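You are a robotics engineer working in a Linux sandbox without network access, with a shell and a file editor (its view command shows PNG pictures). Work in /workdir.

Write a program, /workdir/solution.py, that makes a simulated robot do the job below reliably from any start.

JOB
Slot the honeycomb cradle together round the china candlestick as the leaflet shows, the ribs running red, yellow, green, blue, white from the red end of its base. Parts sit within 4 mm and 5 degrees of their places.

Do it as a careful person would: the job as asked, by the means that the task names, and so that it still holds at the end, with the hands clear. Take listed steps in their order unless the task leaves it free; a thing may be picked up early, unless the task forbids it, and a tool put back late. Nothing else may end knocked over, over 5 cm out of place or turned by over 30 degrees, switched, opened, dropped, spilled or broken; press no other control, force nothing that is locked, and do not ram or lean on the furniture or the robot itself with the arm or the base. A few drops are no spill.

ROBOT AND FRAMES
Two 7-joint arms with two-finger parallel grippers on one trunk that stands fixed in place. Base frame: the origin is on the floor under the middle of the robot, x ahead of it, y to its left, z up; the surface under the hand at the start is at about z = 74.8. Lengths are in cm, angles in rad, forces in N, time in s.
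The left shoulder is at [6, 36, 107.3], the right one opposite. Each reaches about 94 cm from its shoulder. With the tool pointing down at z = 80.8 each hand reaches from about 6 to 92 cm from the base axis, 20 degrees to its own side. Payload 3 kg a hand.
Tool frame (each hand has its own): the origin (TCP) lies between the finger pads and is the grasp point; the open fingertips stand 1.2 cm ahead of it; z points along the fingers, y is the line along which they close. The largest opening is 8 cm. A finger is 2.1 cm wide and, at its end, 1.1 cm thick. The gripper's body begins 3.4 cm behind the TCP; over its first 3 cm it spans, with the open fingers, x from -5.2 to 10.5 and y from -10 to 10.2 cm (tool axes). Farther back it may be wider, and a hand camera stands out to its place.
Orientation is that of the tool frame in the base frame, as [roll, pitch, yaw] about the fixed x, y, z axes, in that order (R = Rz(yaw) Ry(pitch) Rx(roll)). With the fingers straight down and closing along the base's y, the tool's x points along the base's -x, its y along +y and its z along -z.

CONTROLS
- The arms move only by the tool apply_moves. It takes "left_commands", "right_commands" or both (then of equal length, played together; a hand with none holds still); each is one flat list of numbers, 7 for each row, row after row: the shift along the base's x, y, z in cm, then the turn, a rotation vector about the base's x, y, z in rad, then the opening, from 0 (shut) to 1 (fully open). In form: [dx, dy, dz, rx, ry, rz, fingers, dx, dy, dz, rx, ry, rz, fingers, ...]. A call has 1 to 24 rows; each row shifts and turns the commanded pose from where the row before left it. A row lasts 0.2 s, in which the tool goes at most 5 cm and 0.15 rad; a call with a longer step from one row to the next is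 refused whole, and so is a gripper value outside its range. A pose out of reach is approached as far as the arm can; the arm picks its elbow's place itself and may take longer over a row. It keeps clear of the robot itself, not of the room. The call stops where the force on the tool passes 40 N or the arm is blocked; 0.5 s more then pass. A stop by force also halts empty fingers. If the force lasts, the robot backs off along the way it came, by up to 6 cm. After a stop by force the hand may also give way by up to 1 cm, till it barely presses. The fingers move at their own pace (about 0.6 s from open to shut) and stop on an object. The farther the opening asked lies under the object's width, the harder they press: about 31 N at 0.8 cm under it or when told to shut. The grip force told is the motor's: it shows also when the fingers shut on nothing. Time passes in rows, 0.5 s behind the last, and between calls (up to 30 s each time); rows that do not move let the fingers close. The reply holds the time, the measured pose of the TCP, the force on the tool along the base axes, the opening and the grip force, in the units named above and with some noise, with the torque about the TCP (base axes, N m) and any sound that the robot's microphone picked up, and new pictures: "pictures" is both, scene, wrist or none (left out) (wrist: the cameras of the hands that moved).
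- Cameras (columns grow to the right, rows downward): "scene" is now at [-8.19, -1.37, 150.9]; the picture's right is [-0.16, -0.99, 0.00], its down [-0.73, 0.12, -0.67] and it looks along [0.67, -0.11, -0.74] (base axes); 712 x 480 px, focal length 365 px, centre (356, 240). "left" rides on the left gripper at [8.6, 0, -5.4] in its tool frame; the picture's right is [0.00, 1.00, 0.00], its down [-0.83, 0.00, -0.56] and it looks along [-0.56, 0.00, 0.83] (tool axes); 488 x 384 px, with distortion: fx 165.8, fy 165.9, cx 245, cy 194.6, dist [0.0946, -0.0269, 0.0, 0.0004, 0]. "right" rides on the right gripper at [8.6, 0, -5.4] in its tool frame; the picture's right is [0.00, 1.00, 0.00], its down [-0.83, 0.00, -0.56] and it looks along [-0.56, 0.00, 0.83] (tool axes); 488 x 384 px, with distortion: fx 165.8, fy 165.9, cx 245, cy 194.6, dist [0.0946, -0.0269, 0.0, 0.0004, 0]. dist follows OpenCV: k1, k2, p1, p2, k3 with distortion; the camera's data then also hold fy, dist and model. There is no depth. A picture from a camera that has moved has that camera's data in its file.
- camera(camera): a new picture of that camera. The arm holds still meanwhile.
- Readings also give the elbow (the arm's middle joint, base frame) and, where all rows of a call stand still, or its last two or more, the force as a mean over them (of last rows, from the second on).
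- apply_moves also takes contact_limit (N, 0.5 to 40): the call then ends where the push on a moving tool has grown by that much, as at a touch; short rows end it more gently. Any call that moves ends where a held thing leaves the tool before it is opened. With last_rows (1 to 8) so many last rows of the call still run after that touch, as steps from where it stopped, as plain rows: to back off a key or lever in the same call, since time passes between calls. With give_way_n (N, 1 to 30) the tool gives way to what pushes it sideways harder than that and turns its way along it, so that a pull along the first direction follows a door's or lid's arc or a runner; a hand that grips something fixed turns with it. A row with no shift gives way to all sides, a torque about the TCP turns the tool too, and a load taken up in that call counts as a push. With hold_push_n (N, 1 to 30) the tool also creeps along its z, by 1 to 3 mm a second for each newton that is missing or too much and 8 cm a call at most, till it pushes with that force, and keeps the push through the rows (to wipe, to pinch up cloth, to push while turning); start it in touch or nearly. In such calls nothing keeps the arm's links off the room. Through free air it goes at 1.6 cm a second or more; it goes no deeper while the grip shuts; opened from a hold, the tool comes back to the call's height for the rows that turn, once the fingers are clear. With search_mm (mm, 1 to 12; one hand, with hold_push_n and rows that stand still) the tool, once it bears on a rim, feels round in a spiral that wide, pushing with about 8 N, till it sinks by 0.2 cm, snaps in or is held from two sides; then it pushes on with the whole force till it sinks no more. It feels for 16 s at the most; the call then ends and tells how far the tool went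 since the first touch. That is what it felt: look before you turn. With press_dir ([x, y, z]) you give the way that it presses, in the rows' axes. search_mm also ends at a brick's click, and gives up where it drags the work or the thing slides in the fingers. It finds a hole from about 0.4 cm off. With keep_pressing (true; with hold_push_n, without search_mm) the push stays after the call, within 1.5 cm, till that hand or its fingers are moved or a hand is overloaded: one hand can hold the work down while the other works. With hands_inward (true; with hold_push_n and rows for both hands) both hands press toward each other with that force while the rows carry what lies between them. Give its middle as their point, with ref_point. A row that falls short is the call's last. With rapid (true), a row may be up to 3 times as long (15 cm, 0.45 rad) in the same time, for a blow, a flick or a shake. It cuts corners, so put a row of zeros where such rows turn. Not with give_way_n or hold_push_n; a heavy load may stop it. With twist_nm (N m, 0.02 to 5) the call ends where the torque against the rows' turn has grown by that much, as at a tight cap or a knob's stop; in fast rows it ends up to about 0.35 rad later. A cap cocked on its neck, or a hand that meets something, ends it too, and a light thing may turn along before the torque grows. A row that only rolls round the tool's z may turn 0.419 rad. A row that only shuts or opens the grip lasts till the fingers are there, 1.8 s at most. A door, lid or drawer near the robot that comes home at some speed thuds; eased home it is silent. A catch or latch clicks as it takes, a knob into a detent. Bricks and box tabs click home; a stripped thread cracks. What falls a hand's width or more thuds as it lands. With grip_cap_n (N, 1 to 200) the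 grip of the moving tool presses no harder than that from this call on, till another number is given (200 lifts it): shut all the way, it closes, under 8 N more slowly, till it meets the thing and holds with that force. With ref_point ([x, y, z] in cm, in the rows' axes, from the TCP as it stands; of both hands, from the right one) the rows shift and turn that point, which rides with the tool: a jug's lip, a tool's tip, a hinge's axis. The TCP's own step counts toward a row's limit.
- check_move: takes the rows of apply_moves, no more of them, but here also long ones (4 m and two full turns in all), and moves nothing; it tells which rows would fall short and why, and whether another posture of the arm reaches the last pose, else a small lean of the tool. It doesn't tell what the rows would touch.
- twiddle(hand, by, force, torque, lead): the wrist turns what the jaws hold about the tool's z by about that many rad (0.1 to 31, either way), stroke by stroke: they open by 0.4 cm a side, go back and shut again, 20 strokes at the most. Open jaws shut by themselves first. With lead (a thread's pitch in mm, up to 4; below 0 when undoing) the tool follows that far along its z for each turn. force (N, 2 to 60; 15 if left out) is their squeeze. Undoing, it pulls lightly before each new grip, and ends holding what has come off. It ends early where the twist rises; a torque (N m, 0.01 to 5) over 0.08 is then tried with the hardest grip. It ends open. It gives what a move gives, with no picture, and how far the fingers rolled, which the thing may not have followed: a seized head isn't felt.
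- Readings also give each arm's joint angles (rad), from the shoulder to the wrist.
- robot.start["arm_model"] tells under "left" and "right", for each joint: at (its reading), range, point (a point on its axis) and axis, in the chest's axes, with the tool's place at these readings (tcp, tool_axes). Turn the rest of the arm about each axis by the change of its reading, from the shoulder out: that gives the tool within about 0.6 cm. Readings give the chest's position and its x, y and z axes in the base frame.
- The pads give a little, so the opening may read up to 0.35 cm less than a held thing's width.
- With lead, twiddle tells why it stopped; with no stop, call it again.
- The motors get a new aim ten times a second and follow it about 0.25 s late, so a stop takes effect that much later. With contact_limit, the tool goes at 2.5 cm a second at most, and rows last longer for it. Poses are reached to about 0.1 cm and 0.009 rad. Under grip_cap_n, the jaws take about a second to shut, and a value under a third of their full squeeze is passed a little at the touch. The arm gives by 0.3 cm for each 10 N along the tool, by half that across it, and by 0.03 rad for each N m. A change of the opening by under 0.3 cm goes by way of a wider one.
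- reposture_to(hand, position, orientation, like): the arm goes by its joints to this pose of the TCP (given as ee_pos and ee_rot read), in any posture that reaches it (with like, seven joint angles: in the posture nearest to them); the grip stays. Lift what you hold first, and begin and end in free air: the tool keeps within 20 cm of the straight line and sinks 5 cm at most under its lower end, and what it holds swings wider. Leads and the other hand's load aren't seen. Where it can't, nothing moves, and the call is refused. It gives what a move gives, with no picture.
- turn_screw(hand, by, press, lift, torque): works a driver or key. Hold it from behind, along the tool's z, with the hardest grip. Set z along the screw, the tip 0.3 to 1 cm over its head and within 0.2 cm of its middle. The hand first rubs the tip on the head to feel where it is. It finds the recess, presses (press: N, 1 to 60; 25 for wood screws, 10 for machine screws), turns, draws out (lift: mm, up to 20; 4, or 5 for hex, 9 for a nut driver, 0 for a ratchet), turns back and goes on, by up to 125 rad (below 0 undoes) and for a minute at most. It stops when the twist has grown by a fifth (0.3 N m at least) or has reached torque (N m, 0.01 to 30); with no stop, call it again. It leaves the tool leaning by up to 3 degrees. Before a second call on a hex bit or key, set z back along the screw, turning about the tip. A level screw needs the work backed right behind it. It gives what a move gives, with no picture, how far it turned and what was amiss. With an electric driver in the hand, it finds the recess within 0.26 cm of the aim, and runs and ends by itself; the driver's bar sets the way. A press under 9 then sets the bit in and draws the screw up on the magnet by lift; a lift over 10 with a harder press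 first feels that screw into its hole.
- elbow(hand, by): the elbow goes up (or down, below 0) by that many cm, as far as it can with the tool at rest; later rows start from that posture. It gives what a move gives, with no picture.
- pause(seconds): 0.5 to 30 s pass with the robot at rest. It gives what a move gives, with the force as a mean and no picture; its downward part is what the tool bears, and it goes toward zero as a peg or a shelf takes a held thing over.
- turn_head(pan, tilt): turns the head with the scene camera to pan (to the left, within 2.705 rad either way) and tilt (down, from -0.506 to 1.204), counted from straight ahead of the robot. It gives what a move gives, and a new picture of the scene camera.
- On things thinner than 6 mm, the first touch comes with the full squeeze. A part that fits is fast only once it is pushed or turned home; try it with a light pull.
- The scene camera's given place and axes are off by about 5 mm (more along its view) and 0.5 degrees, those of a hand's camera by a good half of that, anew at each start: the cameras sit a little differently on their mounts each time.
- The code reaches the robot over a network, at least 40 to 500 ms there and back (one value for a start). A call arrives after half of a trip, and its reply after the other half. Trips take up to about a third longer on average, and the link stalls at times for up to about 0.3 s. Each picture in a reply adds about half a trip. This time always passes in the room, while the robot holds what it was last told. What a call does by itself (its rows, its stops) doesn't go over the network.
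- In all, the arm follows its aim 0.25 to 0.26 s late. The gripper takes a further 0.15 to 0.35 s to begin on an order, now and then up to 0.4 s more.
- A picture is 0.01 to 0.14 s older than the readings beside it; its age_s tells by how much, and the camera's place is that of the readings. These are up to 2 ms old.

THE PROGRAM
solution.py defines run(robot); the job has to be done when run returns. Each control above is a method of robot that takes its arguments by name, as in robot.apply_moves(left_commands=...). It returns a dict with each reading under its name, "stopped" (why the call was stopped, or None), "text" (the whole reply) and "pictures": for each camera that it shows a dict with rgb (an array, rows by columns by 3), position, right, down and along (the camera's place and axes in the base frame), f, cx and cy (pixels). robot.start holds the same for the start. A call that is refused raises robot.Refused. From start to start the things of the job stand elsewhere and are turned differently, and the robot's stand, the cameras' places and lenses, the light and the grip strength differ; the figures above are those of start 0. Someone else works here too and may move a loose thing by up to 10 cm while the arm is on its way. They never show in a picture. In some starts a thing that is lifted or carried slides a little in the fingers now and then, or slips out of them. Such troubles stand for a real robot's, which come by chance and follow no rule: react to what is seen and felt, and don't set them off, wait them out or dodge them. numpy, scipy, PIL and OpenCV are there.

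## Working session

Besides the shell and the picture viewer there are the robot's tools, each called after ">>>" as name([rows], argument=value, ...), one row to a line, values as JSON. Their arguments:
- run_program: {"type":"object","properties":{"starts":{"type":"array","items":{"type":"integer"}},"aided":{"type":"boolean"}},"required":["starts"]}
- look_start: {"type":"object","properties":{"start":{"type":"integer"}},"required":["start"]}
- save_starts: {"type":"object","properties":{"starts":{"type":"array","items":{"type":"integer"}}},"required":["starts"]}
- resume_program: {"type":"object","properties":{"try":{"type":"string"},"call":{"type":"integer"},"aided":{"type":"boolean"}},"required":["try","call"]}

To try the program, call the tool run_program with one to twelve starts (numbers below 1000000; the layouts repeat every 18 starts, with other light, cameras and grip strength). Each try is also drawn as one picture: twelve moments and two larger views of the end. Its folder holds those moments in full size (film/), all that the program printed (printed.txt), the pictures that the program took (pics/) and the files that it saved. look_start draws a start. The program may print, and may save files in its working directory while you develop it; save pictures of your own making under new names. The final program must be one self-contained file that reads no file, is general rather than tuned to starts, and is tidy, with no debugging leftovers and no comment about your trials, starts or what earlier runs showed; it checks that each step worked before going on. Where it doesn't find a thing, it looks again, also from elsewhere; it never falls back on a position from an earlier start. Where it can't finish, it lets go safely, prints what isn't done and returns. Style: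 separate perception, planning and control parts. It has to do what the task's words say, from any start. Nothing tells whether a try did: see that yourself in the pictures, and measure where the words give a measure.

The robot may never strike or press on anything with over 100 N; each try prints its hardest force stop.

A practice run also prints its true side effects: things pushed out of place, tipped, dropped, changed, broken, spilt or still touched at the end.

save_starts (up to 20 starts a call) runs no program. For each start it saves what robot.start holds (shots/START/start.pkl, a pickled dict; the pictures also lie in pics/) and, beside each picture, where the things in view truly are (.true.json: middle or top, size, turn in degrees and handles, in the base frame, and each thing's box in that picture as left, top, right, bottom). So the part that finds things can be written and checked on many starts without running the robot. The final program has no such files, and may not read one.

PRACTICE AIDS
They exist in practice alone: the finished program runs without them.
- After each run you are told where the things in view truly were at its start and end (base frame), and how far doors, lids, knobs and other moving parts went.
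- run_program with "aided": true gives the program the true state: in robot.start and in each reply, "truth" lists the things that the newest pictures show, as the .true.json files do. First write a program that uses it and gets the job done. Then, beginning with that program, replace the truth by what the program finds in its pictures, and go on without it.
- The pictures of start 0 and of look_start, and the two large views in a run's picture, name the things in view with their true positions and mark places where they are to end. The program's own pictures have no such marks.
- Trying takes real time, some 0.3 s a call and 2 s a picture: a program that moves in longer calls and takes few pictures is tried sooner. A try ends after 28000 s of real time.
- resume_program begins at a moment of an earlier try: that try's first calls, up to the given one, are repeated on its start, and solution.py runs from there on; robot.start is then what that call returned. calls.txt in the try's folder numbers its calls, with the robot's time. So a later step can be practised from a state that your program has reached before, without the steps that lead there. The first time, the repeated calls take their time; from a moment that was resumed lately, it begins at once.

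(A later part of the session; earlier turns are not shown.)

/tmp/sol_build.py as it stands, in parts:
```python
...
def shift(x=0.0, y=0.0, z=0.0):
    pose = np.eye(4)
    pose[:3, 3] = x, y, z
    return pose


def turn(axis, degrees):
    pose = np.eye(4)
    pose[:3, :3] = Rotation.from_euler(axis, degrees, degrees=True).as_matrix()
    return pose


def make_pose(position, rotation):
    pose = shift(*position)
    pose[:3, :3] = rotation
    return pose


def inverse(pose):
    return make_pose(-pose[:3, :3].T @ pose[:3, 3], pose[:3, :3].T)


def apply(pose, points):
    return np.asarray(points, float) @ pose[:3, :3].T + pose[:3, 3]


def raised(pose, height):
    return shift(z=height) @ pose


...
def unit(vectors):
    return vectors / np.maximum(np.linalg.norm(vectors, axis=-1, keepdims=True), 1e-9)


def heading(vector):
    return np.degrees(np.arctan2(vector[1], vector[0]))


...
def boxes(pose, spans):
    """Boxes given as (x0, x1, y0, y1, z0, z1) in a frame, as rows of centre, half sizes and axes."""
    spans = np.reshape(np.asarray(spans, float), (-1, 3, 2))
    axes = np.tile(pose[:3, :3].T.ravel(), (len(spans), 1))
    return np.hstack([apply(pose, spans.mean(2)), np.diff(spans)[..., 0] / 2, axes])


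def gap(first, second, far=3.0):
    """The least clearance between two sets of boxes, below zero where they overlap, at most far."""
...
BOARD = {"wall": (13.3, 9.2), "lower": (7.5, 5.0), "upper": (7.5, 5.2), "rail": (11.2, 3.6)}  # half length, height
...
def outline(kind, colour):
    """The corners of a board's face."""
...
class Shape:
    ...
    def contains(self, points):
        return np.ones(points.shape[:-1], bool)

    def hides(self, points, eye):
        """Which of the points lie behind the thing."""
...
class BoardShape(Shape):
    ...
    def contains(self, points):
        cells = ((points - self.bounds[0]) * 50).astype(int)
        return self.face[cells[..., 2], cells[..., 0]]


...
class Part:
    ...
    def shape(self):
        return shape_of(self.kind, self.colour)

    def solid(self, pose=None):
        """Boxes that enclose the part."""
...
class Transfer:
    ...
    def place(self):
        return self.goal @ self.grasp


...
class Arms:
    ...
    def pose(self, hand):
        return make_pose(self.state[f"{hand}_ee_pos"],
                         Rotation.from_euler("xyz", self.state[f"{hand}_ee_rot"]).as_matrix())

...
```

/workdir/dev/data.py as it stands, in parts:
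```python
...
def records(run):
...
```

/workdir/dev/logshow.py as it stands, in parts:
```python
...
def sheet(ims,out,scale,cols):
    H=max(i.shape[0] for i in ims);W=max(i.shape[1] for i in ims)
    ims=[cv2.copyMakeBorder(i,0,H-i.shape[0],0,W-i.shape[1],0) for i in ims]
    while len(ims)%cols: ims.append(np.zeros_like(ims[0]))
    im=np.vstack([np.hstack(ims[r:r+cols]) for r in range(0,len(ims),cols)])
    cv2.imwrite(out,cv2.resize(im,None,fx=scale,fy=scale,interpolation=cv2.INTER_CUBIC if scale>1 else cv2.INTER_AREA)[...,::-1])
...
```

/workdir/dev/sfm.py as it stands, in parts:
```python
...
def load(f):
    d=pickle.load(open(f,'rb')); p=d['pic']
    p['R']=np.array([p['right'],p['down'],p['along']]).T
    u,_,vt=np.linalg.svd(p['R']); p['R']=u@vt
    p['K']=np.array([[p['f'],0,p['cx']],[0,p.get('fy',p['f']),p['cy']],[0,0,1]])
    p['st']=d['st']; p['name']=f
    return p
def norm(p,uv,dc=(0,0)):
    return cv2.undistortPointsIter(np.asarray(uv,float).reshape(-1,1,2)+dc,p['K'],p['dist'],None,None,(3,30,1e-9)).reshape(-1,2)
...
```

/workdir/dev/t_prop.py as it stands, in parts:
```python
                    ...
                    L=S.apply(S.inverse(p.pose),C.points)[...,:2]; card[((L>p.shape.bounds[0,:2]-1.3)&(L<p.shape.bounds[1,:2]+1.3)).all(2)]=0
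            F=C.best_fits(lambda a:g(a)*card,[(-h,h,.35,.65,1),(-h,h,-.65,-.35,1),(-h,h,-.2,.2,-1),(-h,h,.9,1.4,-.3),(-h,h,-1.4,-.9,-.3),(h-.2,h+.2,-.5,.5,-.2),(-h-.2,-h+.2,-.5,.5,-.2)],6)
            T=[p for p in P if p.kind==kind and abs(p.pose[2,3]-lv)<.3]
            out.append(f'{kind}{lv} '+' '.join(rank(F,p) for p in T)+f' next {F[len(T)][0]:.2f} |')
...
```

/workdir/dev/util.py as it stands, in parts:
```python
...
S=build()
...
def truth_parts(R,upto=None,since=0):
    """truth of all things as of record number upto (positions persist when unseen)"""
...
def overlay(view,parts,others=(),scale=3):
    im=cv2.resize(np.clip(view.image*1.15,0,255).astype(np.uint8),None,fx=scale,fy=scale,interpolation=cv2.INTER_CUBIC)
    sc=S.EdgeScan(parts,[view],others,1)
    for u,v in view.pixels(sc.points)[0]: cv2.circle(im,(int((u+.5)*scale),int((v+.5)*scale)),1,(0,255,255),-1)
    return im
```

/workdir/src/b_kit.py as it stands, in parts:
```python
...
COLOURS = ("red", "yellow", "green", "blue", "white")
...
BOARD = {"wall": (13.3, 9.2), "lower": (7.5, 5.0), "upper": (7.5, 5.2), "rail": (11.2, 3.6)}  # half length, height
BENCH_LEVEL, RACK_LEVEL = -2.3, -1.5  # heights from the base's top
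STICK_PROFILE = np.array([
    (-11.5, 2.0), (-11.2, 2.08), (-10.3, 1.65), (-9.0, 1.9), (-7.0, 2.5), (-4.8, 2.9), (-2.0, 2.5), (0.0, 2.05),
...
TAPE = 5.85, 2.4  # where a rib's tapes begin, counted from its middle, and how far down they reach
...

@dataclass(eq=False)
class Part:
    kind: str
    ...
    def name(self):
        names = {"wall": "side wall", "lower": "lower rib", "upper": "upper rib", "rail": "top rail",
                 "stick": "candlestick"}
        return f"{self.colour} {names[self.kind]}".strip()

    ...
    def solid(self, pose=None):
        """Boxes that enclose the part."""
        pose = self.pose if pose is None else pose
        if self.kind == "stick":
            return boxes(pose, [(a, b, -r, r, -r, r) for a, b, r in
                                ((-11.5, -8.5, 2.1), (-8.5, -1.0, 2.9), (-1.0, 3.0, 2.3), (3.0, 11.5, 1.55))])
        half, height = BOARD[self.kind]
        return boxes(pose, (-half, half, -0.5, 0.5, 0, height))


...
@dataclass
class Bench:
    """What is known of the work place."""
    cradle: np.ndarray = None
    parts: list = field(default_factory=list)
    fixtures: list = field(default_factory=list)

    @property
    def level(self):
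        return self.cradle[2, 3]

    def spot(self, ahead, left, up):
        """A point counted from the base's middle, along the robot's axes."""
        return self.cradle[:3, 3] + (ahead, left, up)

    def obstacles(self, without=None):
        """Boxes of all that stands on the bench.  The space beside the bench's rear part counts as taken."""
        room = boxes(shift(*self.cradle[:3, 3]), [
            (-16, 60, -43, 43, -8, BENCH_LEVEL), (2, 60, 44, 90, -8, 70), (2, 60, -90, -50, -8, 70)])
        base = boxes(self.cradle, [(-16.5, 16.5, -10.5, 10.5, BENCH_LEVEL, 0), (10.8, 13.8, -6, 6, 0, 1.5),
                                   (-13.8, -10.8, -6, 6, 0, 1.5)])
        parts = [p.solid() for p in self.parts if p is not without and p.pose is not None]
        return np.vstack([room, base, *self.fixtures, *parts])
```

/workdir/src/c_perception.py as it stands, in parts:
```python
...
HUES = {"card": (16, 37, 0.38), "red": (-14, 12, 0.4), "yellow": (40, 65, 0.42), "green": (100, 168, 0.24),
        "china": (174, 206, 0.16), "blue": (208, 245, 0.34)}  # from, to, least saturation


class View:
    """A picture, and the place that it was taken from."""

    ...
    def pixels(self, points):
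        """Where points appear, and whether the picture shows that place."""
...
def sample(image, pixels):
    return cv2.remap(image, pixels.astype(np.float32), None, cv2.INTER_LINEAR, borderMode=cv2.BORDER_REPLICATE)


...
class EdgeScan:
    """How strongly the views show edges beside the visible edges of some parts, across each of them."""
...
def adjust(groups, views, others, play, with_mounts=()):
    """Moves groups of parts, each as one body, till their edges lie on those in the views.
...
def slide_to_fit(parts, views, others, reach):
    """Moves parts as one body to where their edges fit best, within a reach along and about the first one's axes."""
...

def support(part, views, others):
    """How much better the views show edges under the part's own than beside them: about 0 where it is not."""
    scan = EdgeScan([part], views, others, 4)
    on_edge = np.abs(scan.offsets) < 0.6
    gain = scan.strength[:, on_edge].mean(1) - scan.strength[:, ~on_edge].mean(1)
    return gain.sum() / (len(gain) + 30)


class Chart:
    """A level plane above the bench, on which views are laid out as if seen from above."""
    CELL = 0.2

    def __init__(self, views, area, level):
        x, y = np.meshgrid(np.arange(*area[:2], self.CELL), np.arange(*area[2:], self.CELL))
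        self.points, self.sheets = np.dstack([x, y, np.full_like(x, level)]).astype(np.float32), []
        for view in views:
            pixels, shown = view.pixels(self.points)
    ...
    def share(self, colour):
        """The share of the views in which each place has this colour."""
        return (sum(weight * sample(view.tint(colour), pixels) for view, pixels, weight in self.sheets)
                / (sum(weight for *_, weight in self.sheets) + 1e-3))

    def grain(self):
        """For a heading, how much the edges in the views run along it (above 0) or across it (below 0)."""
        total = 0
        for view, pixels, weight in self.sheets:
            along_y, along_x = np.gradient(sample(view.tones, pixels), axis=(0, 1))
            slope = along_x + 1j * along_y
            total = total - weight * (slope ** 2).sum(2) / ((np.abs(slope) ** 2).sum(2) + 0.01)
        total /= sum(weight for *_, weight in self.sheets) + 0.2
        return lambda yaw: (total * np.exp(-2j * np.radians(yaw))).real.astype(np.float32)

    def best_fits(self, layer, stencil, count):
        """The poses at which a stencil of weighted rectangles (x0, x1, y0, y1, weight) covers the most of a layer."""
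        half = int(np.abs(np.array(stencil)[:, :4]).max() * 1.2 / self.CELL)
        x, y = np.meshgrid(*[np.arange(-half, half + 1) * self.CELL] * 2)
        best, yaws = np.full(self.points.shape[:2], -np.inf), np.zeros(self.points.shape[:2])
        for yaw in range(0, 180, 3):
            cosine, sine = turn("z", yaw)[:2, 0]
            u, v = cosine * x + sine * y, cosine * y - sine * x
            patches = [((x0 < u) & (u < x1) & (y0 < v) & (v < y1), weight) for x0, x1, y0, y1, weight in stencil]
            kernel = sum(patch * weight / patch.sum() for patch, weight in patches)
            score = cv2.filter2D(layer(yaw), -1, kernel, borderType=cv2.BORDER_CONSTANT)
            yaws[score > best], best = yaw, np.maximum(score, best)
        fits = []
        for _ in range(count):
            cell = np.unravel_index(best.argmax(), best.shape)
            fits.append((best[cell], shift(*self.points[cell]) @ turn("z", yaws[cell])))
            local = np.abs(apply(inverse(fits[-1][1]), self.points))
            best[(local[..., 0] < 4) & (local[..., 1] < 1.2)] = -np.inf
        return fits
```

```bash
cd /workdir && cat >> src/c_perception.py <<'EOF'


def rim_stencil(kind):
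    """Edges run along the sides of a board's rim, and across it at its ends and in its cells."""
    half, height = BOARD[kind]
    spans = np.sort([x for x, z in outline(kind, "") if z == height]).reshape(-1, 2)
    strips = [(x0, x1, y - wide, y + wide, weight / len(spans)) for x0, x1 in spans for y, wide, weight in
              ((0.5, 0.15, 1), (-0.5, 0.15, 1), (0, 0.2, -1), (1.15, 0.25, -0.3), (-1.15, 0.25, -0.3))]
    return strips + [(x - 0.2, x + 0.2, -0.5, 0.5, -min(0.2, 1.2 / spans.size)) for x in spans.ravel()]
EOF
python3 - <<'EOF'
import re
s=open('/workdir/dev/t_prop.py').read()
a=s.index("[(-h,h,.35"); b=s.index(",6)",a)
s=s[:a]+"S.rim_stencil(kind)"+s[b:]
s=s.replace("            T=[p for","""            sup=[]
            for sc,M in F:
                q=S.Part(kind,'',S.raised(M,-H)); O=[p for p in P if p.kind not in('wall','rail')]
                S.slide_to_fit([q],V,O,(1,.4,0,0,0,.03)); sup.append(S.support(q,V,O))
            out.append('\\n   '+str(np.array(sup)))
            T=[p for""")
open('/workdir/dev/t_prop.py','w').write(s)
EOF
python3 dev/t_prop.py 008_start{3,9,11,13} 007_start{0,7}
```

```text
008_start3 17s 
   [0.1  0.07 0.08 0.06 0.11 0.07] wall74.8 4:0.77(0.0,0.0) 0:1.22(0.0,-0.1) next 0.96 | 
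   [0.05 0.04 0.03 0.09 0.05 0.03] wall74.0  next 0.99 | 
   [0.12 0.13 0.09 0.12 0.06 0.04] rail74.8  next 0.99 | 
   [0.22 0.18 0.15 0.16 0.16 0.08] rail74.0 0:1.17(0.2,0.1) 1:1.10(-0.0,-0.0) next 0.87 |
008_start9 17s 
   [0.09 0.07 0.06 0.05 0.06 0.03] wall74.8 MISS 0:1.18(0.0,-0.1) next 0.91 | 
   [0.04 0.03 0.03 0.03 0.08 0.03] wall74.0  next 0.84 | 
   [0.1  0.1  0.07 0.08 0.04 0.07] rail74.8 0:0.89(0.0,0.0) 1:0.76(0.2,-0.1) next 0.61 | 
   [0.03 0.04 0.07 0.03 0.03 0.  ] rail74.0  next 0.50 |
008_start11 16s 
   [0.11 0.07 0.08 0.11 0.05 0.07] wall74.8 3:0.71(0.0,0.0) 0:1.12(0.0,-0.1) next 0.84 | 
   [0.06 0.04 0.11 0.03 0.05 0.03] wall74.0  next 0.90 | 
   [0.16 0.04 0.12 0.13 0.08 0.03] rail74.8 0:0.88(0.0,-0.0) next 0.65 | 
   [0.1  0.05 0.08 0.07 0.18 0.04] rail74.0 4:0.42(-0.0,-0.0) next 0.48 |
008_start13 17s 
   [0.12 0.08 0.15 0.1  0.07 0.1 ] wall74.8 2:0.72(0.0,0.1) 0:0.96(0.0,-0.2) next 0.72 | 
   [0.05 0.04 0.03 0.09 0.03 0.03] wall74.0  next 0.90 | 
   [0.17 0.13 0.13 0.14 0.06 0.09] rail74.8 0:1.12(0.0,-0.1) 2:0.74(0.0,0.0) next 0.74 | 
   [ 0.06  0.1   0.04 -0.01  0.03  0.03] rail74.0  next 0.54 |
007_start0 17s 
   [0.1  0.08 0.08 0.06 0.07 0.13] wall74.8 5:0.51(0.0,0.0) 0:0.97(0.0,-0.1) next 0.72 | 
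   [0.05 0.04 0.05 0.04 0.03 0.07] wall74.0  next 0.60 | 
   [0.08 0.05 0.05 0.08 0.03 0.02] rail74.8 0:0.54(0.0,-0.1) next 0.46 | 
   [0.07 0.14 0.05 0.04 0.02 0.07] rail74.0 1:0.45(-0.1,0.0) next 0.45 |
007_start7 17s 
   [0.11 0.08 0.08 0.06 0.14 0.03] wall74.8 4:0.56(0.0,-0.1) 0:0.93(0.0,-0.2) next 0.71 | 
   [0.06 0.06 0.05 0.04 0.05 0.09] wall74.0  next 0.68 | 
   [0.11 0.03 0.03 0.08 0.06 0.03] rail74.8 0:0.69(0.2,-0.1) MISS next 0.52 | 
   [0.02 0.05 0.02 0.01 0.02 0.02] rail74.0  next 0.65 |
```

```bash
cd /workdir && cat > dev/t_ov.py <<'EOF'
import sys,time; sys.path.insert(0,'/workdir/dev')
from util import *
from logshow import sheet
cal=pickle.load(open('/workdir/dev/cal2.pkl','rb')); run='008_start9'
R=records(run); n=max(k for k,r in enumerate(R) if r['tag']=='survey')+1
P=truth_parts(R,n)
V=[S.View(r['pic'],r['tool'],r['width'],cal[run,r['cam']][0]) for r in R if r['tag']=='survey']
for _ in range(2): S.adjust([[p] for p in P],V,[],(0.3,0.3,0.1,0.01,0.01,0.02))
print([(p.kind,round(S.support(p,V,[q for q in P if q is not p]),2)) for p in P])
ims=[]
for k in (11,12):
    v=V[k]; c=v.pixels(np.mean([p.pose[:3,3]+[0,0,4] for p in P if p.kind in('wall','rail')],0))[0]; x0=int(np.clip(c[0]-160,0,168)); y0=int(np.clip(c[1]-90,0,200))
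    a=overlay(v,P); b=cv2.resize(np.clip(v.image*1.15,0,255).astype(np.uint8),None,fx=3,fy=3,interpolation=cv2.INTER_CUBIC)
    ims+=[i[3*y0:3*(y0+180),3*x0:3*(x0+320)] for i in (b,a)]
sheet(ims,'/workdir/v/a.png',1.0,2)
EOF
python3 dev/t_ov.py
```

```text
[('lower', 0.14), ('upper', 0.13), ('lower', 0.14), ('upper', 0.14), ('lower', 0.18), ('upper', 0.18), ('upper', 0.12), ('upper', 0.14), ('base', 0.18), ('wall', 0.13), ('wall', 0.15), ('rail', 0.11), ('rail', 0.13), ('lower', 0.14), ('stick', 0.16), ('lower', 0.17)]
```

View /workdir/v/a.png

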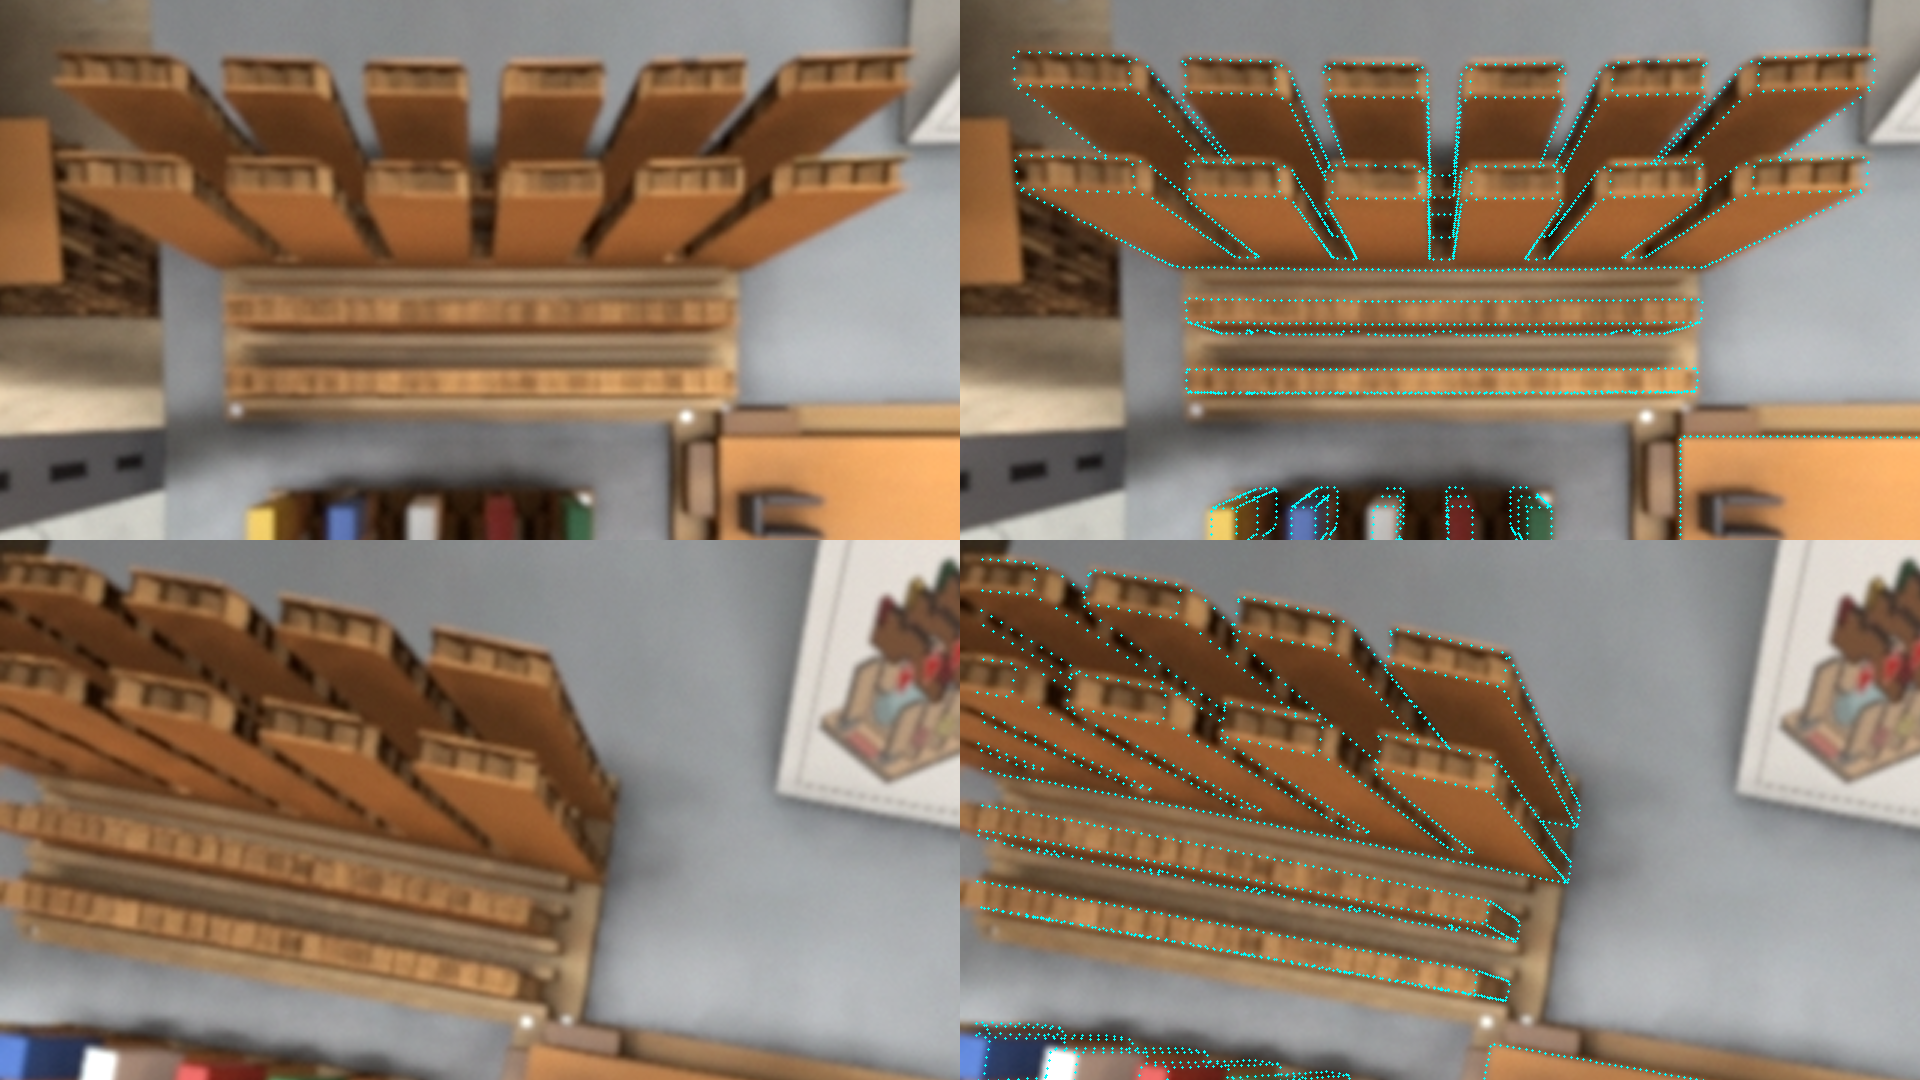

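```bash
cd /workdir && cat > dev/t_feat.py <<'EOF'
import sys,time; sys.path.insert(0,'/workdir/dev')
from util import *
cal=pickle.load(open('/workdir/dev/cal2.pkl','rb')); out={}
for run in sys.argv[2:]:
    R=records(run); n=max(k for k,r in enumerate(R) if r['tag']=='survey')+1
    P=truth_parts(R,n); b=[p for p in P if p.kind=='base'][0].pose[:3,3]
    V=[S.View(r['pic'],r['tool'],r['width'],cal[run,r['cam']][0]) for k,r in enumerate(R) if r['tag']=='survey' or (k<n+2 and r['tag']=='inspect')]
    area=(b[0]-17,b[0]+44,b[1]-46,b[1]+46); O=[p for p in P if p.kind not in('wall','rail')]; out[run]=[]
    for kind in('wall','rail'):
        h,H=S.BOARD[kind]
        for lv in (74.8,74.0):
            C=S.Chart(V,area,lv+H); g=C.grain(); card=cv2.dilate(C.share('card'),np.ones((7,7)))**2
            for p in O:
                L=S.apply(S.inverse(p.pose),C.points)[...,:2]; card[((L>p.shape.bounds[0,:2]-1.3)&(L<p.shape.bounds[1,:2]+1.3)).all(2)]=0
            for sc,M in C.best_fits(lambda a:g(a)*card,S.rim_stencil(kind),8):
                q=S.Part(kind,'',S.raised(M,-H)); S.slide_to_fit([q],V,O,(1,.4,0,0,0,.03)); S.adjust([[q]],V,O,(.3,.3,.03,.005,.002,.02))
                T=[p for p in P if p.kind==kind and np.linalg.norm(p.pose[:3,3]-q.pose[:3,3])<.6]
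                dup=S.gap(q.solid(),np.vstack([p.solid() for p in P if p.kind==kind]+[np.zeros((0,15))]))<0.3
                out[run].append((kind,lv,sc,q.pose,'T' if T else 'dup' if dup else 'F'))
    print(run,[(k,[i%8 for i,o in enumerate(out[run]) if o[0]==k and o[4]=='T']) for k in('wall','rail')])
pickle.dump(out,open(sys.argv[1],'wb'))
EOF
export OMP_NUM_THREADS=1 OPENBLAS_NUM_THREADS=1
python3 dev/t_feat.py /tmp/f1.pkl 008_start{2,3,5,6,9} 007_start0 & python3 dev/t_feat.py /tmp/f2.pkl 008_start{10,11,12,13,16} 007_start7; wait
```

```text
008_start10 [('wall', [0, 3]), ('rail', [0, 1])]
008_start11 [('wall', [0, 2]), ('rail', [0, 6])]
008_start12 [('wall', [0, 1]), ('rail', [0, 1])]
008_start13 [('wall', [0, 1]), ('rail', [0, 1])]
008_start16 [('wall', [0, 1]), ('rail', [0, 1])]
007_start7 [('wall', [0, 4]), ('rail', [1])]
008_start2 [('wall', [0, 3]), ('rail', [0, 1])]
008_start3 [('wall', [0, 2]), ('rail', [0, 1])]
008_start5 [('wall', [0, 2]), ('rail', [0, 1])]
008_start6 [('wall', [0, 3]), ('rail', [0, 0])]
008_start9 [('wall', [0, 3]), ('rail', [0, 1])]
007_start0 [('wall', [0, 3]), ('rail', [0, 0])]
```

```bash
cd /workdir && cat > dev/t_feat2.py <<'EOF'
import sys,time; sys.path.insert(0,'/workdir/dev')
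from util import *
cal=pickle.load(open('/workdir/dev/cal2.pkl','rb')); D={**pickle.load(open('/tmp/f1.pkl','rb')),**pickle.load(open('/tmp/f2.pkl','rb'))}
def visible(view,pts,things):
    px,ok=view.pixels(pts)
    for q in things:
        L=S.inverse(q.pose); ok[ok]=~q.shape.hides(S.apply(L,pts[ok]),S.apply(L,view.eye))
    return px,ok
rows=[]
for run,props in D.items():
    R=records(run); n=max(k for k,r in enumerate(R) if r['tag']=='survey')+1
    P=truth_parts(R,n)
    V=[S.View(r['pic'],r['tool'],r['width'],cal[run,r['cam']][0]) for k,r in enumerate(R) if r['tag']=='survey' or (k<n+2 and r['tag']=='inspect')]
    for kind,lv,sc,pose,lab in props:
        O=[p for p in P if p.kind not in(('wall','rail') if kind=='wall' else ('rail',))]
        q=S.Part(kind,'',pose); h,H=S.BOARD[kind]
        if S.gap(q.solid(),np.vstack([p.solid() for p in O if p.kind!='base']))<0: continue
        scan=S.EdgeScan([q],V,O,4); on=np.abs(scan.offsets)<.6; gain=scan.strength[:,on].mean(1)-scan.strength[:,~on].mean(1)
        w=np.minimum(np.linalg.norm(scan.across,axis=1),10)**2; f1=(gain*w).sum()/(w.sum()+1000)
        Lp=S.apply(S.inverse(pose),scan.points); 
        tex=[];col=[];ww=[]
        xs=np.arange(-h+.3,h-.3,.1); xs=xs[q.shape.contains(np.column_stack([xs,0*xs,0*xs+H-.1]))]
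        for v in V:
            pts=S.apply(pose,np.column_stack([xs,0*xs,0*xs+H+.03])); px,ok=visible(v,pts,O)
            if not ok.any(): continue
            d=v.eye-pts; r=np.linalg.norm(d,axis=1); wt=(d[:,2]/r/np.maximum(r/15,1))**4
            al=v.pixels(pts+.13*pose[:3,0])[0]-px; ac=v.pixels(pts+.13*pose[:3,1])[0]-px
            g=lambda e:np.abs(S.sample(v.tones,(px+e)[None])[0]-S.sample(v.tones,(px-e)[None])[0]).mean(1)
            ga,gc=g(al),g(ac); hsv=cv2.cvtColor(S.sample(v.image,px[None]),cv2.COLOR_RGB2HSV)[0]
            tex.append(np.column_stack([np.minimum(ga,.12),(ga-gc)/(ga+gc+.03),(hsv[:,0]>20)&(hsv[:,0]<33)&(hsv[:,1]>.42),wt])[ok])
        if not tex: continue
        T=np.vstack(tex); f=(T[:,:3]*T[:,3:]).sum(0)/(T[:,3].sum()+1)
        rows.append((run,kind,lv,lab,sc,S.support(q,V,O),f1,*f))
pickle.dump(rows,open('/tmp/rows.pkl','wb'))
for kind in('wall','rail'):
    for lab in('T','dup','F'):
        A=np.array([r[4:] for r in rows if r[1]==kind and r[3]==lab]); print(kind,lab,len(A))
        for nm,c in zip(('stencil','sup','supw','tex','ori','col'),A.T): print('    ',nm,np.percentile(c,[0,10,50,90,97,100]).round(3).tolist())
EOF
python3 dev/t_feat2.py
```

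```text
wall T 24
     stencil [0.655, 0.845, 1.016, 1.284, 1.338, 1.365]
     sup [0.099, 0.112, 0.136, 0.158, 0.169, 0.17]
     supw [0.118, 0.127, 0.151, 0.174, 0.178, 0.178]
     tex [0.069, 0.071, 0.077, 0.081, 0.081, 0.081]
     ori [-0.254, -0.146, 0.138, 0.232, 0.265, 0.288]
     col [0.904, 0.961, 0.986, 0.992, 0.994, 0.994]
wall dup 168
     stencil [0.455, 0.581, 0.736, 0.939, 1.012, 1.087]
     sup [0.026, 0.04, 0.073, 0.11, 0.119, 0.128]
     supw [0.029, 0.045, 0.079, 0.117, 0.128, 0.135]
     tex [0.038, 0.062, 0.07, 0.076, 0.078, 0.08]
     ori [-0.502, -0.196, 0.101, 0.216, 0.249, 0.306]
     col [0.788, 0.818, 0.938, 0.994, 0.995, 0.995]
wall F 0
rail T 23
     stencil [0.434, 0.606, 0.908, 1.085, 1.161, 1.168]
     sup [0.107, 0.113, 0.156, 0.208, 0.237, 0.241]
     supw [0.115, 0.124, 0.165, 0.225, 0.245, 0.247]
     tex [0.039, 0.05, 0.058, 0.067, 0.069, 0.071]
     ori [-0.173, -0.004, 0.162, 0.205, 0.23, 0.26]
     col [0.525, 0.97, 0.993, 0.994, 0.995, 0.995]
rail dup 116
     stencil [0.394, 0.444, 0.568, 0.712, 0.808, 0.973]
     sup [0.007, 0.033, 0.072, 0.131, 0.156, 0.172]
     supw [0.002, 0.034, 0.074, 0.147, 0.171, 0.186]
     tex [0.011, 0.017, 0.054, 0.063, 0.067, 0.072]
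     ori [-0.708, -0.406, 0.037, 0.186, 0.217, 0.27]
     col [0.127, 0.666, 0.895, 0.993, 0.994, 0.994]
rail F 41
     stencil [0.41, 0.432, 0.481, 0.563, 0.614, 0.725]
     sup [-0.001, 0.011, 0.03, 0.068, 0.073, 0.079]
     supw [0.001, 0.009, 0.028, 0.068, 0.079, 0.083]
     tex [0.008, 0.01, 0.019, 0.057, 0.079, 0.085]
     ori [-0.731, -0.536, -0.353, 0.231, 0.245, 0.253]
     col [0.0, 0.007, 0.32, 0.766, 0.941, 0.95]
```

```bash
cd /workdir && python3 - <<'EOF'
s=open('src/c_perception.py').read()
a=s.index('def support('); b=s.index('class Chart:')
s=s[:a]+'''def support(part, views, others):
    """How much better the views show edges under the part's own than beside them: about 0 where it is not."""
    scan = EdgeScan([part], views, others, 4)
    on_edge = np.abs(scan.offsets) < 0.6
    gain = scan.strength[:, on_edge].mean(1) - scan.strength[:, ~on_edge].mean(1)
    weights = np.minimum(np.linalg.norm(scan.across, axis=1), 10) ** 2
    return gain @ weights / (weights.sum() + 2000)


'''+s[b:]
s=s.replace("fits.append((best[cell], shift(*self.points[cell]) @ turn(\"z\", yaws[cell])))","fits.append(shift(*self.points[cell]) @ turn(\"z\", yaws[cell]))").replace("inverse(fits[-1][1])","inverse(fits[-1])")
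s+='''

def find_base(views, area):
    """The base: a large plain sheet of card with a red patch at one end."""
    chart = Chart(views, area, BASE_LEVEL)
    card, red = chart.share("card"), chart.share("red")
    plain = cv2.erode(card, np.ones((3, 3), np.uint8))
    pose = chart.best_fits(lambda yaw: plain, [(-11, 11, -8.5, 8.5, 1), (-14.5, 14.5, 11, 14, -0.2),
                                               (-14.5, 14.5, -14, -11, -0.2), (-14.5, 14.5, -8.5, 8.5, 0.5)], 1)[0]
    local = apply(inverse(pose), chart.points)
    inside = (np.abs(local[..., 0]) < 17) & (np.abs(local[..., 1]) < 4.5)
    patch = inside & (red > 0.5) & (np.abs(local[..., 0]) > 9)
    if card[inside].mean() < 0.6 or patch.sum() * chart.CELL ** 2 < 5:
        return None
    x, y, _ = np.median(local[patch], axis=0)
    return Part("base", pose=pose @ shift(x - 13 * np.sign(x), y) @ turn("z", 180 * (x > 0)), seated=True)


def proposals(kind, colour, views, level, area, known):
    """Poses at which the views may show a part of this kind upright on the bench or in a rack."""
    if kind == "stick":
        chart = Chart(views, area, level + REST_LEVEL)
        china = chart.share("china")
        pose = chart.best_fits(lambda yaw: china, [(-11.5, 11.5, -1, 1, 1), (-13, 13, 3, 5, -0.3),
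                                                   (-13, 13, -5, -3, -0.3)], 1)[0]
        return [pose, pose @ turn("z", 180)]
    half, height = BOARD[kind]
    poses = []
    for floor in (RACK_LEVEL, BENCH_LEVEL):
        chart = Chart(views, area, level + floor + height)
        vacant = chart.vacant(known)
        if colour:
            tape = chart.share(colour) * vacant
            fits = chart.best_fits(lambda yaw: tape, [(TAPE[0], half, -0.5, 0.5, 1), (-half, -TAPE[0], -0.5, 0.5, 1),
                                                      (-5.5, 5.5, -0.5, 0.5, -1), (-8, 8, 1, 2, -2),
                                                      (-8, 8, -2, -1, -2)], 2)
        else:
            grain, card = chart.grain(), cv2.dilate(chart.share("card"), np.ones((7, 7), np.uint8)) ** 2 * vacant
            fits = chart.best_fits(lambda yaw: grain(yaw) * card, rim_stencil(kind), 8)
        poses += [raised(pose, -height) for pose in fits]
    return poses


def settle(part, views, others, reach=(1.0, 0.4, 0.0, 0.0, 0.0, 0.03)):
    """Fits a standing part to the views, and tells how well they bear it out."""
    slide_to_fit([part], views, others, reach)
    adjust([[part]], views, others, STANDING_PLAY)
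    return support(part, views, others)


def find_parts(bench, views, area):
    """Gives a pose to each part that has none and that the views show.  The best fits are taken first."""
    for colour, kinds in [("", ("stick",)), *((colour, ("lower", "upper")) for colour in COLOURS),
                          ("", ("wall",)), ("", ("rail",))]:
        missing = [part for part in bench.parts if part.pose is None and part.colour == colour and part.kind in kinds]
        known = bench.placed()
        guesses = [Part(kind, colour, pose) for kind in kinds if any(part.kind == kind for part in missing)
                   for pose in proposals(kind, colour, views, bench.level, area, known)]
        scored = [(settle(guess, views, known), guess) for guess in guesses]
        for score, guess in sorted(scored, key=lambda pair: -pair[0]):
            part = next((part for part in missing if part.pose is None and part.kind == guess.kind), None)
            clear = gap(guess.solid(), np.vstack([thing.solid() for thing in bench.placed()])) > 0.2
            if DEBUG: DEBUG.append((guess, score, clear, bool(part)))
            if part and score > SURE and clear:
                part.pose = guess.pose


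def find_leaflet(cloud, bench):
    """A box round the leaflet's board, which is the steep plane that most features lie in, or None."""
    cloud = cloud[(np.abs(cloud - bench.spot(28, 0, 13)) < (24, 50, 14)).all(1)]
    for part in bench.placed():
        local = apply(inverse(part.pose), cloud)
        cloud = cloud[((local < part.shape.bounds[0] - 1) | (local > part.shape.bounds[1] + 1)).any(1)]
    if len(cloud) < 40:
        return None
    corners = cloud[np.random.default_rng(0).integers(len(cloud), size=(600, 3))]
    normals = unit(np.cross(corners[:, 1] - corners[:, 0], corners[:, 2] - corners[:, 0]))
    inliers = np.abs(cloud @ normals.T - (corners[:, 0] * normals).sum(1)) < 0.5
    inliers &= (np.abs(normals[:, 2]) < 0.7) & (np.abs(normals[:, 0]) > 0.4)
    points = cloud[inliers[:, inliers.sum(0).argmax()]]
    if len(points) < 40:
        return None
    normal = np.linalg.svd(points - points.mean(0), full_matrices=False)[2][2]
    normal *= np.sign(normal[0])
    sideways = unit(np.cross((0, 0, 1), normal))
    upward = np.cross(normal, sideways)
    foot = points.mean(0) - upward * (points[:, 2].mean() - bench.level - BENCH_LEVEL) / upward[2]
    right, left = np.percentile((points - foot) @ sideways, (1, 99))
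    unseen = max(LEAFLET[0] - (left - right), 2.0)
    if DEBUG: print(len(points), len(cloud), 'foot', foot, 'normal', normal, 'span', left - right, 'ends', foot + sideways * left, foot + sideways * right)
    return boxes(make_pose(foot, np.transpose([normal, sideways, upward])),
                 (-0.2, 3.0, right - unseen, left + unseen, 0, LEAFLET[1]))
'''
s=s.replace('''    def grain(self):''','''    def vacant(self, parts):
        """Where none of the parts stands."""
        vacant = np.ones(self.points.shape[:2], np.float32)
        for part in parts:
            local, bounds = apply(inverse(part.pose), self.points)[..., :2], part.shape.bounds[:, :2]
            vacant[((local > bounds[0] - 1.2) & (local < bounds[1] + 1.2)).all(2)] = 0
        return vacant

    def grain(self):''')
s=s.replace('''least saturation
''','''least saturation
STANDING_PLAY = (0.4, 0.4, 0.08, 0.01, 0.003, 0.03)  # cm along and rad about the axes of a part that stands free
SURE = 0.08  # the support from which a part counts as seen
DEBUG = None
''')
open('src/c_perception.py','w').write(s)
s=open('src/b_kit.py').read()
s=s.replace('''BENCH_LEVEL, RACK_LEVEL = -2.3, -1.5  # heights from the base's top
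''','''BASE_LEVEL = 76.3  # about how high the base's top lies
BENCH_LEVEL, RACK_LEVEL, REST_LEVEL = -2.3, -1.5, 2.0  # from there: the bench, the racks' floors, the candlestick's axis
LEAFLET = 42.0, 27.0  # the board's width and height
''')
s=s.replace('''        half, height = BOARD[self.kind]
        return boxes(pose, (-half, half, -0.5, 0.5, 0, height))
''','''        if self.kind == "base":
            return boxes(pose, [(-16.5, 16.5, -10.5, 10.5, BENCH_LEVEL, 0), (10.8, 13.8, -6, 6, 0, 1.5),
                                (-13.8, -10.8, -6, 6, 0, 1.5)])
        return boxes(pose, self.shape.bounds.T)
''')
a=s.index('@dataclass\nclass Bench')
s=s[:a]+'''class Bench:
    """What is known of the work place."""

    def __init__(self, base):
        self.base, self.fixtures = base, []
        self.parts = [Part("wall"), Part("wall"), *(Part("lower", colour) for colour in COLOURS), Part("stick"),
                      *(Part("upper", colour) for colour in COLOURS), Part("rail"), Part("rail")]

    @property
    def cradle(self):
        return self.base.pose

    @property
    def level(self):
        return self.cradle[2, 3]

    def spot(self, ahead, left, up):
        """A point counted from the base's middle, along the robot's axes."""
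        return self.cradle[:3, 3] + (ahead, left, up)

    def placed(self, without=None):
        """The things whose places are known."""
        return [part for part in (self.base, *self.parts) if part is not without and part.pose is not None]

    def obstacles(self, without=None):
        """Boxes of all that stands on the bench.  The space beside the bench's rear part counts as taken."""
        room = boxes(shift(*self.cradle[:3, 3]), [
            (-16, 60, -43, 43, -8, BENCH_LEVEL), (2, 60, 44, 90, -8, 70), (2, 60, -90, -50, -8, 70)])
        return np.vstack([room, *self.fixtures, *(part.solid() for part in self.placed(without))])
'''
s=s.replace('"stick": "candlestick"}','"stick": "candlestick", "base": "base"}')
open('src/b_kit.py','w').write(s)
EOF
cat > dev/t_det.py <<'EOF'
import sys,time; sys.path.insert(0,'/workdir/dev')
from util import *
cal=pickle.load(open('/workdir/dev/cal.pkl','rb'))
for run in sys.argv[1:]:
    R=records(run); n=max(k for k,r in enumerate(R) if r['tag']=='survey')+1
    P=truth_parts(R,n); t=time.time(); tb=[p for p in P if p.kind=='base'][0]
    VV={h:[S.View(r['pic'],r['tool'],r['width'],cal[run,h][0]) for k,r in enumerate(R) if r['cam']==h and (r['tag']=='survey' or (k<n+2 and r['tag']=='inspect'))] for h in S.HANDS}; V=VV['left']+VV['right']
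    base=S.find_base([S.View([r for r in R if r['tag']=='scene'][0]['pic'])],(25,90,-45,45))
    o=f"{run} scene {base.pose[:3,3]-tb.pose[:3,3]} {S.heading(base.pose[:3,0]):.0f}"
    sc=S.settle(base,V,[],(1.5,1.5,0,0,0,.05)); o+=f" base {base.pose[:3,3]-tb.pose[:3,3]} {S.heading(base.pose[:3,0]):.1f} {sc:.2f}"
    B=S.Bench(base); x,y=base.pose[:2,3]; S.DEBUG=D=[None]
    S.find_parts(B,V,(x-17,x+44,y-46,y+46)); o+=' %.0fs\n'%(time.time()-t)
    for p in B.parts:
        T=[q for q in P if (q.kind,q.colour)==(p.kind,p.colour)]
        if p.pose is None: o+=f' {p.name} MISSING;'; continue
        e=min(np.linalg.norm(q.pose[:3,3]-p.pose[:3,3]) for q in T)
        mine=[d[1] for d in D[1:] if d[0].pose is p.pose][0]; riv=[d[1] for d in D[1:] if d[0].pose is not p.pose and d[0].colour==p.colour and (p.colour or d[0].kind==p.kind) and S.gap(d[0].solid(),p.solid())<0 and (d[0].kind!=p.kind or np.linalg.norm(d[0].pose-p.pose)>.5)]
        o+=f" {p.kind[0]}{p.colour[:1]} {e:.2f}{'!!' if e>.45 else ''} {100*mine:.0f}/{100*max(riv+[0]):.0f};"
    print(o); S.find_leaflet(np.vstack([cal[run,h][1] for h in S.HANDS]),B)
EOF
export OMP_NUM_THREADS=1 OPENBLAS_NUM_THREADS=1
python3 dev/t_det.py 008_start{2,3,5,6} >/tmp/o1 & python3 dev/t_det.py 008_start{9,11,16} 007_start0 >/tmp/o2; wait; cat /tmp/o1 /tmp/o2
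```

```text
008_start2 scene [ 0.5 -0.1  0. ] -90 base [ 0.11  0.02 -0.17] -90.0 0.18 125s
 w 0.16 15/11; w 0.35 14/11; lr 0.22 13/13; ly 0.23 15/11; lg 0.25 14/11; lb 0.21 16/13; lw 0.24 19/14; s 0.18 18/1; ur 0.08 16/11; uy 0.20 15/12; ug 0.20 12/12; ub 0.11 16/11; uw 0.14 16/13; r 0.23 12/11; r 4.11!! 11/13;
368 414 foot [ 86.52 -18.33  73.83] normal [ 0.86  0.08 -0.51] span 37.44091229950946 ends [85.47 -6.25 73.83] [ 88.73 -43.55  73.83]
008_start3 scene [-0.4 -0.1  0. ] -90 base [ 0.06  0.04 -0.06] -90.0 0.21 104s
 w 0.16 15/11; w 0.17 12/11; lr 0.16 15/12; ly 0.10 12/8; lg 0.07 16/11; lb 0.15 15/12; lw 0.12 18/15; s 0.17 18/2; ur 0.15 15/12; uy 0.16 15/15; ug 0.15 16/13; ub 0.12 17/14; uw 0.12 17/16; r 0.18 24/20; r 0.18 21/18;
343 372 foot [81.12 -8.52 73.94] normal [ 0.86  0.07 -0.5 ] span 36.80641883097164 ends [80.21  2.46 73.94] [ 83.25 -34.23  73.94]
008_start5 scene [-0.1  0.5  0. ] -90 base [-0.    0.04  0.01] -90.1 0.24 91s
 w 0.09 18/13; w 0.11 17/13; lr 0.02 17/14; ly 0.05 17/12; lg 0.02 21/13; lb 0.08 20/15; lw 0.05 24/21; s 0.07 20/1; ur 0.10 17/11; uy 0.06 18/14; ug 0.04 17/12; ub 0.07 19/14; uw 0.09 17/16; r 4.08!! 17/20; r 0.10 17/15;
510 560 foot [ 79.81 -15.16  74.01] normal [ 0.86 -0.05 -0.5 ] span 37.083956496047975 ends [80.46 -3.98 74.01] [ 78.32 -41.    74.01]
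008_start6 scene [-0.3  0.7  0. ] -90 base [ 0.03  0.04 -0.01] -90.0 0.24 99s
 w 0.17 17/13; w 0.18 17/13; lr 0.07 19/14; ly 0.07 18/12; lg 0.07 19/12; lb 0.11 20/14; lw 0.06 24/19; s 0.04 18/2; ur 0.06 15/12; uy 0.10 15/14; ug 0.10 15/13; ub 0.08 18/13; uw 0.04 15/14; r 0.11 24/18; r 4.12!! 15/18;
315 382 foot [87.16 -8.25 73.99] normal [ 0.86 -0.07 -0.5 ] span 37.41244328458442 ends [88.09  3.4  73.99] [ 85.12 -33.89  73.99]
008_start9 scene [0.7 0.3 0. ] -90 base [0.02 0.06 0.01] -90.1 0.18 123s
 w 0.18 13/10; w 0.14 12/9; lr 0.07 13/10; ly 0.10 14/10; lg 0.06 14/10; lb 0.14 14/11; lw 0.08 16/14; s 0.09 17/1; ur 0.03 14/10; uy 0.10 13/12; ug 0.05 13/10; ub 0.04 14/11; uw 0.11 11/12; r 0.16 12/9; r 3.21!! 9/11;
218 266 foot [ 90.46 -18.32  74.01] normal [ 0.86 -0.02 -0.51] span 36.53789502718462 ends [90.72 -5.48 74.01] [ 89.97 -42.01  74.01]
008_start11 scene [0.1 0.5 0. ] -90 base [0.02 0.03 0.03] -90.0 0.24 104s
 w 0.23 17/13; w 0.10 14/10; lr 0.04 15/13; ly 0.05 16/11; lg 0.06 18/13; lb 0.09 15/11; lw 0.08 19/15; s 0.04 20/1; ur 0.06 18/13; uy 0.05 18/14; ug 0.09 18/14; ub 0.09 19/15; uw 0.06 16/13; r 0.04 22/0; r 4.08!! 13/16;
394 460 foot [64.48 -7.82 74.03] normal [ 0.87  0.09 -0.49] span 37.26462887641347 ends [63.47  2.25 74.03] [ 67.22 -34.83  74.03]
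008_start16 scene [0.1 0.1 0. ] -90 base [-0.06  0.05  0.04] -89.9 0.17 92s
 w 0.16 14/11; w 0.05 12/9; lr 0.12 11/13; ly 0.10 12/11; lg 0.11 12/10; lb 0.15 14/12; lw 60.33!! 15/16; s 0.02 16/1; ur 0.07 14/12; uy 0.14 15/13; ug 0.07 16/12; ub 0.10 15/10; uw 60.32!! 16/15; r 4.12!! 11/14; r 0.16 10/9;
551 610 foot [86.11 -4.8  74.04] normal [ 0.86  0.03 -0.51] span 37.000871323653485 ends [85.71  6.17 74.04] [ 87.07 -30.8   74.04]
007_start0 scene [0.5 0.1 0. ] -90 base [ 0.    0.03 -0.01] -90.1 0.22 92s
 w 0.21 17/13; w 0.09 13/10; lr 0.07 12/12; ly 0.09 17/12; lg 0.03 18/12; lb 0.07 17/13; lw 0.05 19/17; s 0.04 18/1; ur 0.04 13/9; uy 0.11 18/12; ug 0.10 21/18; ub 0.08 17/13; uw 0.05 18/15; r 0.16 21/15; r 0.13 13/10;
626 681 foot [ 81.01 -23.94  73.99] normal [ 0.87 -0.07 -0.49] span 37.48987513357599 ends [82.58 -5.12 73.99] [ 79.47 -42.48  73.99]
```

```bash
cd /workdir && cat > dev/t_lu.py <<'EOF'
import sys,time; sys.path.insert(0,'/workdir/dev')
from util import *
cal=pickle.load(open('/workdir/dev/cal.pkl','rb'))
for run in sys.argv[1:]:
    R=records(run); n=max(k for k,r in enumerate(R) if r['tag']=='survey')+1
    P=truth_parts(R,n)
    V=[S.View(r['pic'],r['tool'],r['width'],cal[run,r['cam']][0]) for r in R if r['tag']=='survey']
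    out=[]
    for c in S.COLOURS:
        m=np.zeros(3)
        for p in [p for p in P if p.colour==c]:
            O=[q for q in P if q is not p]; S.adjust([[p]],V,O,S.STANDING_PLAY)
            for kind in('lower','upper'):
                q=S.Part(kind,c,S.raised(p.pose,S.BOARD[p.kind][1]-S.BOARD[kind][1])); sg=1 if kind==p.kind else -1
                scan=S.EdgeScan([q],V,O,4); on=np.abs(scan.offsets)<.6; gain=scan.strength[:,on].mean(1)-scan.strength[:,~on].mean(1)
                w=np.minimum(np.linalg.norm(scan.across,axis=1),10)**2; L=S.apply(S.inverse(q.pose),scan.points); top=L[:,2]>S.BOARD[kind][1]-1
                m+=sg*np.array([gain@w/w.sum()*100,gain@w/100,gain[top]@w[top]/100])
        out.append(m)
    print(run,' | '.join(str(np.round(x,1)) for x in np.transpose(out)))
EOF
export OMP_NUM_THREADS=1 OPENBLAS_NUM_THREADS=1
python3 dev/t_lu.py 008_start{2,3,5,6,10} >/tmp/o1 & python3 dev/t_lu.py 008_start{9,11,12,13,16} >/tmp/o2; wait; cat /tmp/o1 /tmp/o2; python3 -m cProfile -s tottime dev/t_det.py 008_start3 | head -24 | cut -c1-150
```

```text
008_start2 [ 4.8 11.6  5.5  5.6  0.9] | [30.3 60.4 53.9 34.7  7.5] | [27.  48.3 32.4 51.   9.2]
008_start3 [ 4.3 11.9  9.5  8.   3.5] | [22.8 60.3 95.2 56.7 20.2] | [19.9 46.9 48.  60.  21.6]
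008_start5 [ 7.8 13.5 10.  10.7  3.3] | [ 46.7  69.7 105.2  77.5  20.2] | [38.2 53.3 57.  71.5 21.6]
008_start6 [ 7.3 13.6  7.7 11.1  4.4] | [43.3 69.6 84.9 78.  26.1] | [36.2 48.2 45.3 70.4 23.5]
008_start10 [ 1.8 14.3  0.6  4.3  1.1] | [10.1 73.7  9.7 30.3  7.2] | [ 4.1 53.4 13.8 27.1 12.5]
008_start9 [ 6.3 10.7  7.2  5.8  2.3] | [46.  57.4 83.7 44.2 17.8] | [37.6 48.2 50.7 56.7 16.7]
008_start11 [ 7.9 15.7  8.6  8.6  5.7] | [50.2 76.2 91.1 60.  35.6] | [42.4 55.3 45.  61.2 38.2]
008_start12 [ 8.  13.  10.1 10.8  3.3] | [ 60.6  70.9 113.2  86.   24.9] | [46.  54.  60.3 71.9 27.4]
008_start13 [ 7.1 15.6  9.7  9.4  3.8] | [42.2 77.6 97.5 66.5 22.4] | [41.4 57.5 50.3 63.  24.7]
008_start16 [ 4.5 13.   5.   8.2  1.7] | [30.5 66.6 49.6 61.6 11.6] | [27.6 49.8 48.2 55.  10.8]
008_start3 scene [-0.4 -0.1  0. ] -90 base [ 0.06  0.04 -0.06] -90.0 0.21 110s
 w 0.16 15/11; w 0.17 12/11; lr 0.16 15/12; ly 0.10 12/8; lg 0.07 16/11; lb 0.15 15/12; lw 0.12 18/15; s 0.17 18/2; ur 0.15 15/12; uy 0.16 15/15; ug 0
343 372 foot [81.12 -8.52 73.94] normal [ 0.86  0.07 -0.5 ] span 36.80641883097164 ends [80.21  2.46 73.94] [ 83.25 -34.23  73.94]
         8538027 function calls (8521150 primitive calls) in 112.471 seconds

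   Ordered by: internal time

   ncalls  tottime  percall  cumtime  percall filename:lineno(function)
     1560   27.453    0.018   27.453    0.018 {filter2D}
   488672   10.973    0.000   10.973    0.000 {method 'reduce' of 'numpy.ufunc' objects}
    21582    9.304    0.000   13.593    0.001 sol_build.py:341(pixels)
    70368    8.312    0.000   23.347    0.000 sol_build.py:163(hides)
     7200    6.322    0.001   53.596    0.007 sol_build.py:437(_scan)
   156908    3.965    0.000    4.240    0.000 sol_build.py:52(apply)
    14383    3.435    0.000    3.435    0.000 {remap}
    70386    2.919    0.000    8.211    0.000 function_base.py:26(linspace)
       26    2.630    0.101   32.493    1.250 sol_build.py:578(best_fits)
   214978    1.661    0.000    2.347    0.000 numeric.py:1420(normalize_axis_tuple)
   212115    1.610    0.000    1.610    0.000 {method 'astype' of 'numpy.ndarray' objects}
       26    1.581    0.061   11.358    0.437 sol_build.py:545(__init__)
    78581    1.575    0.000    4.023    0.000 sol_build.py:48(inverse)
    56064    1.405    0.000    1.626    0.000 sol_build.py:189(contains)
    64746    1.374    0.000    1.374    0.000 sol_build.py:344(<genexpr>)
      402    1.365    0.003    2.235    0.006 sol_build.py:355(tint)
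```

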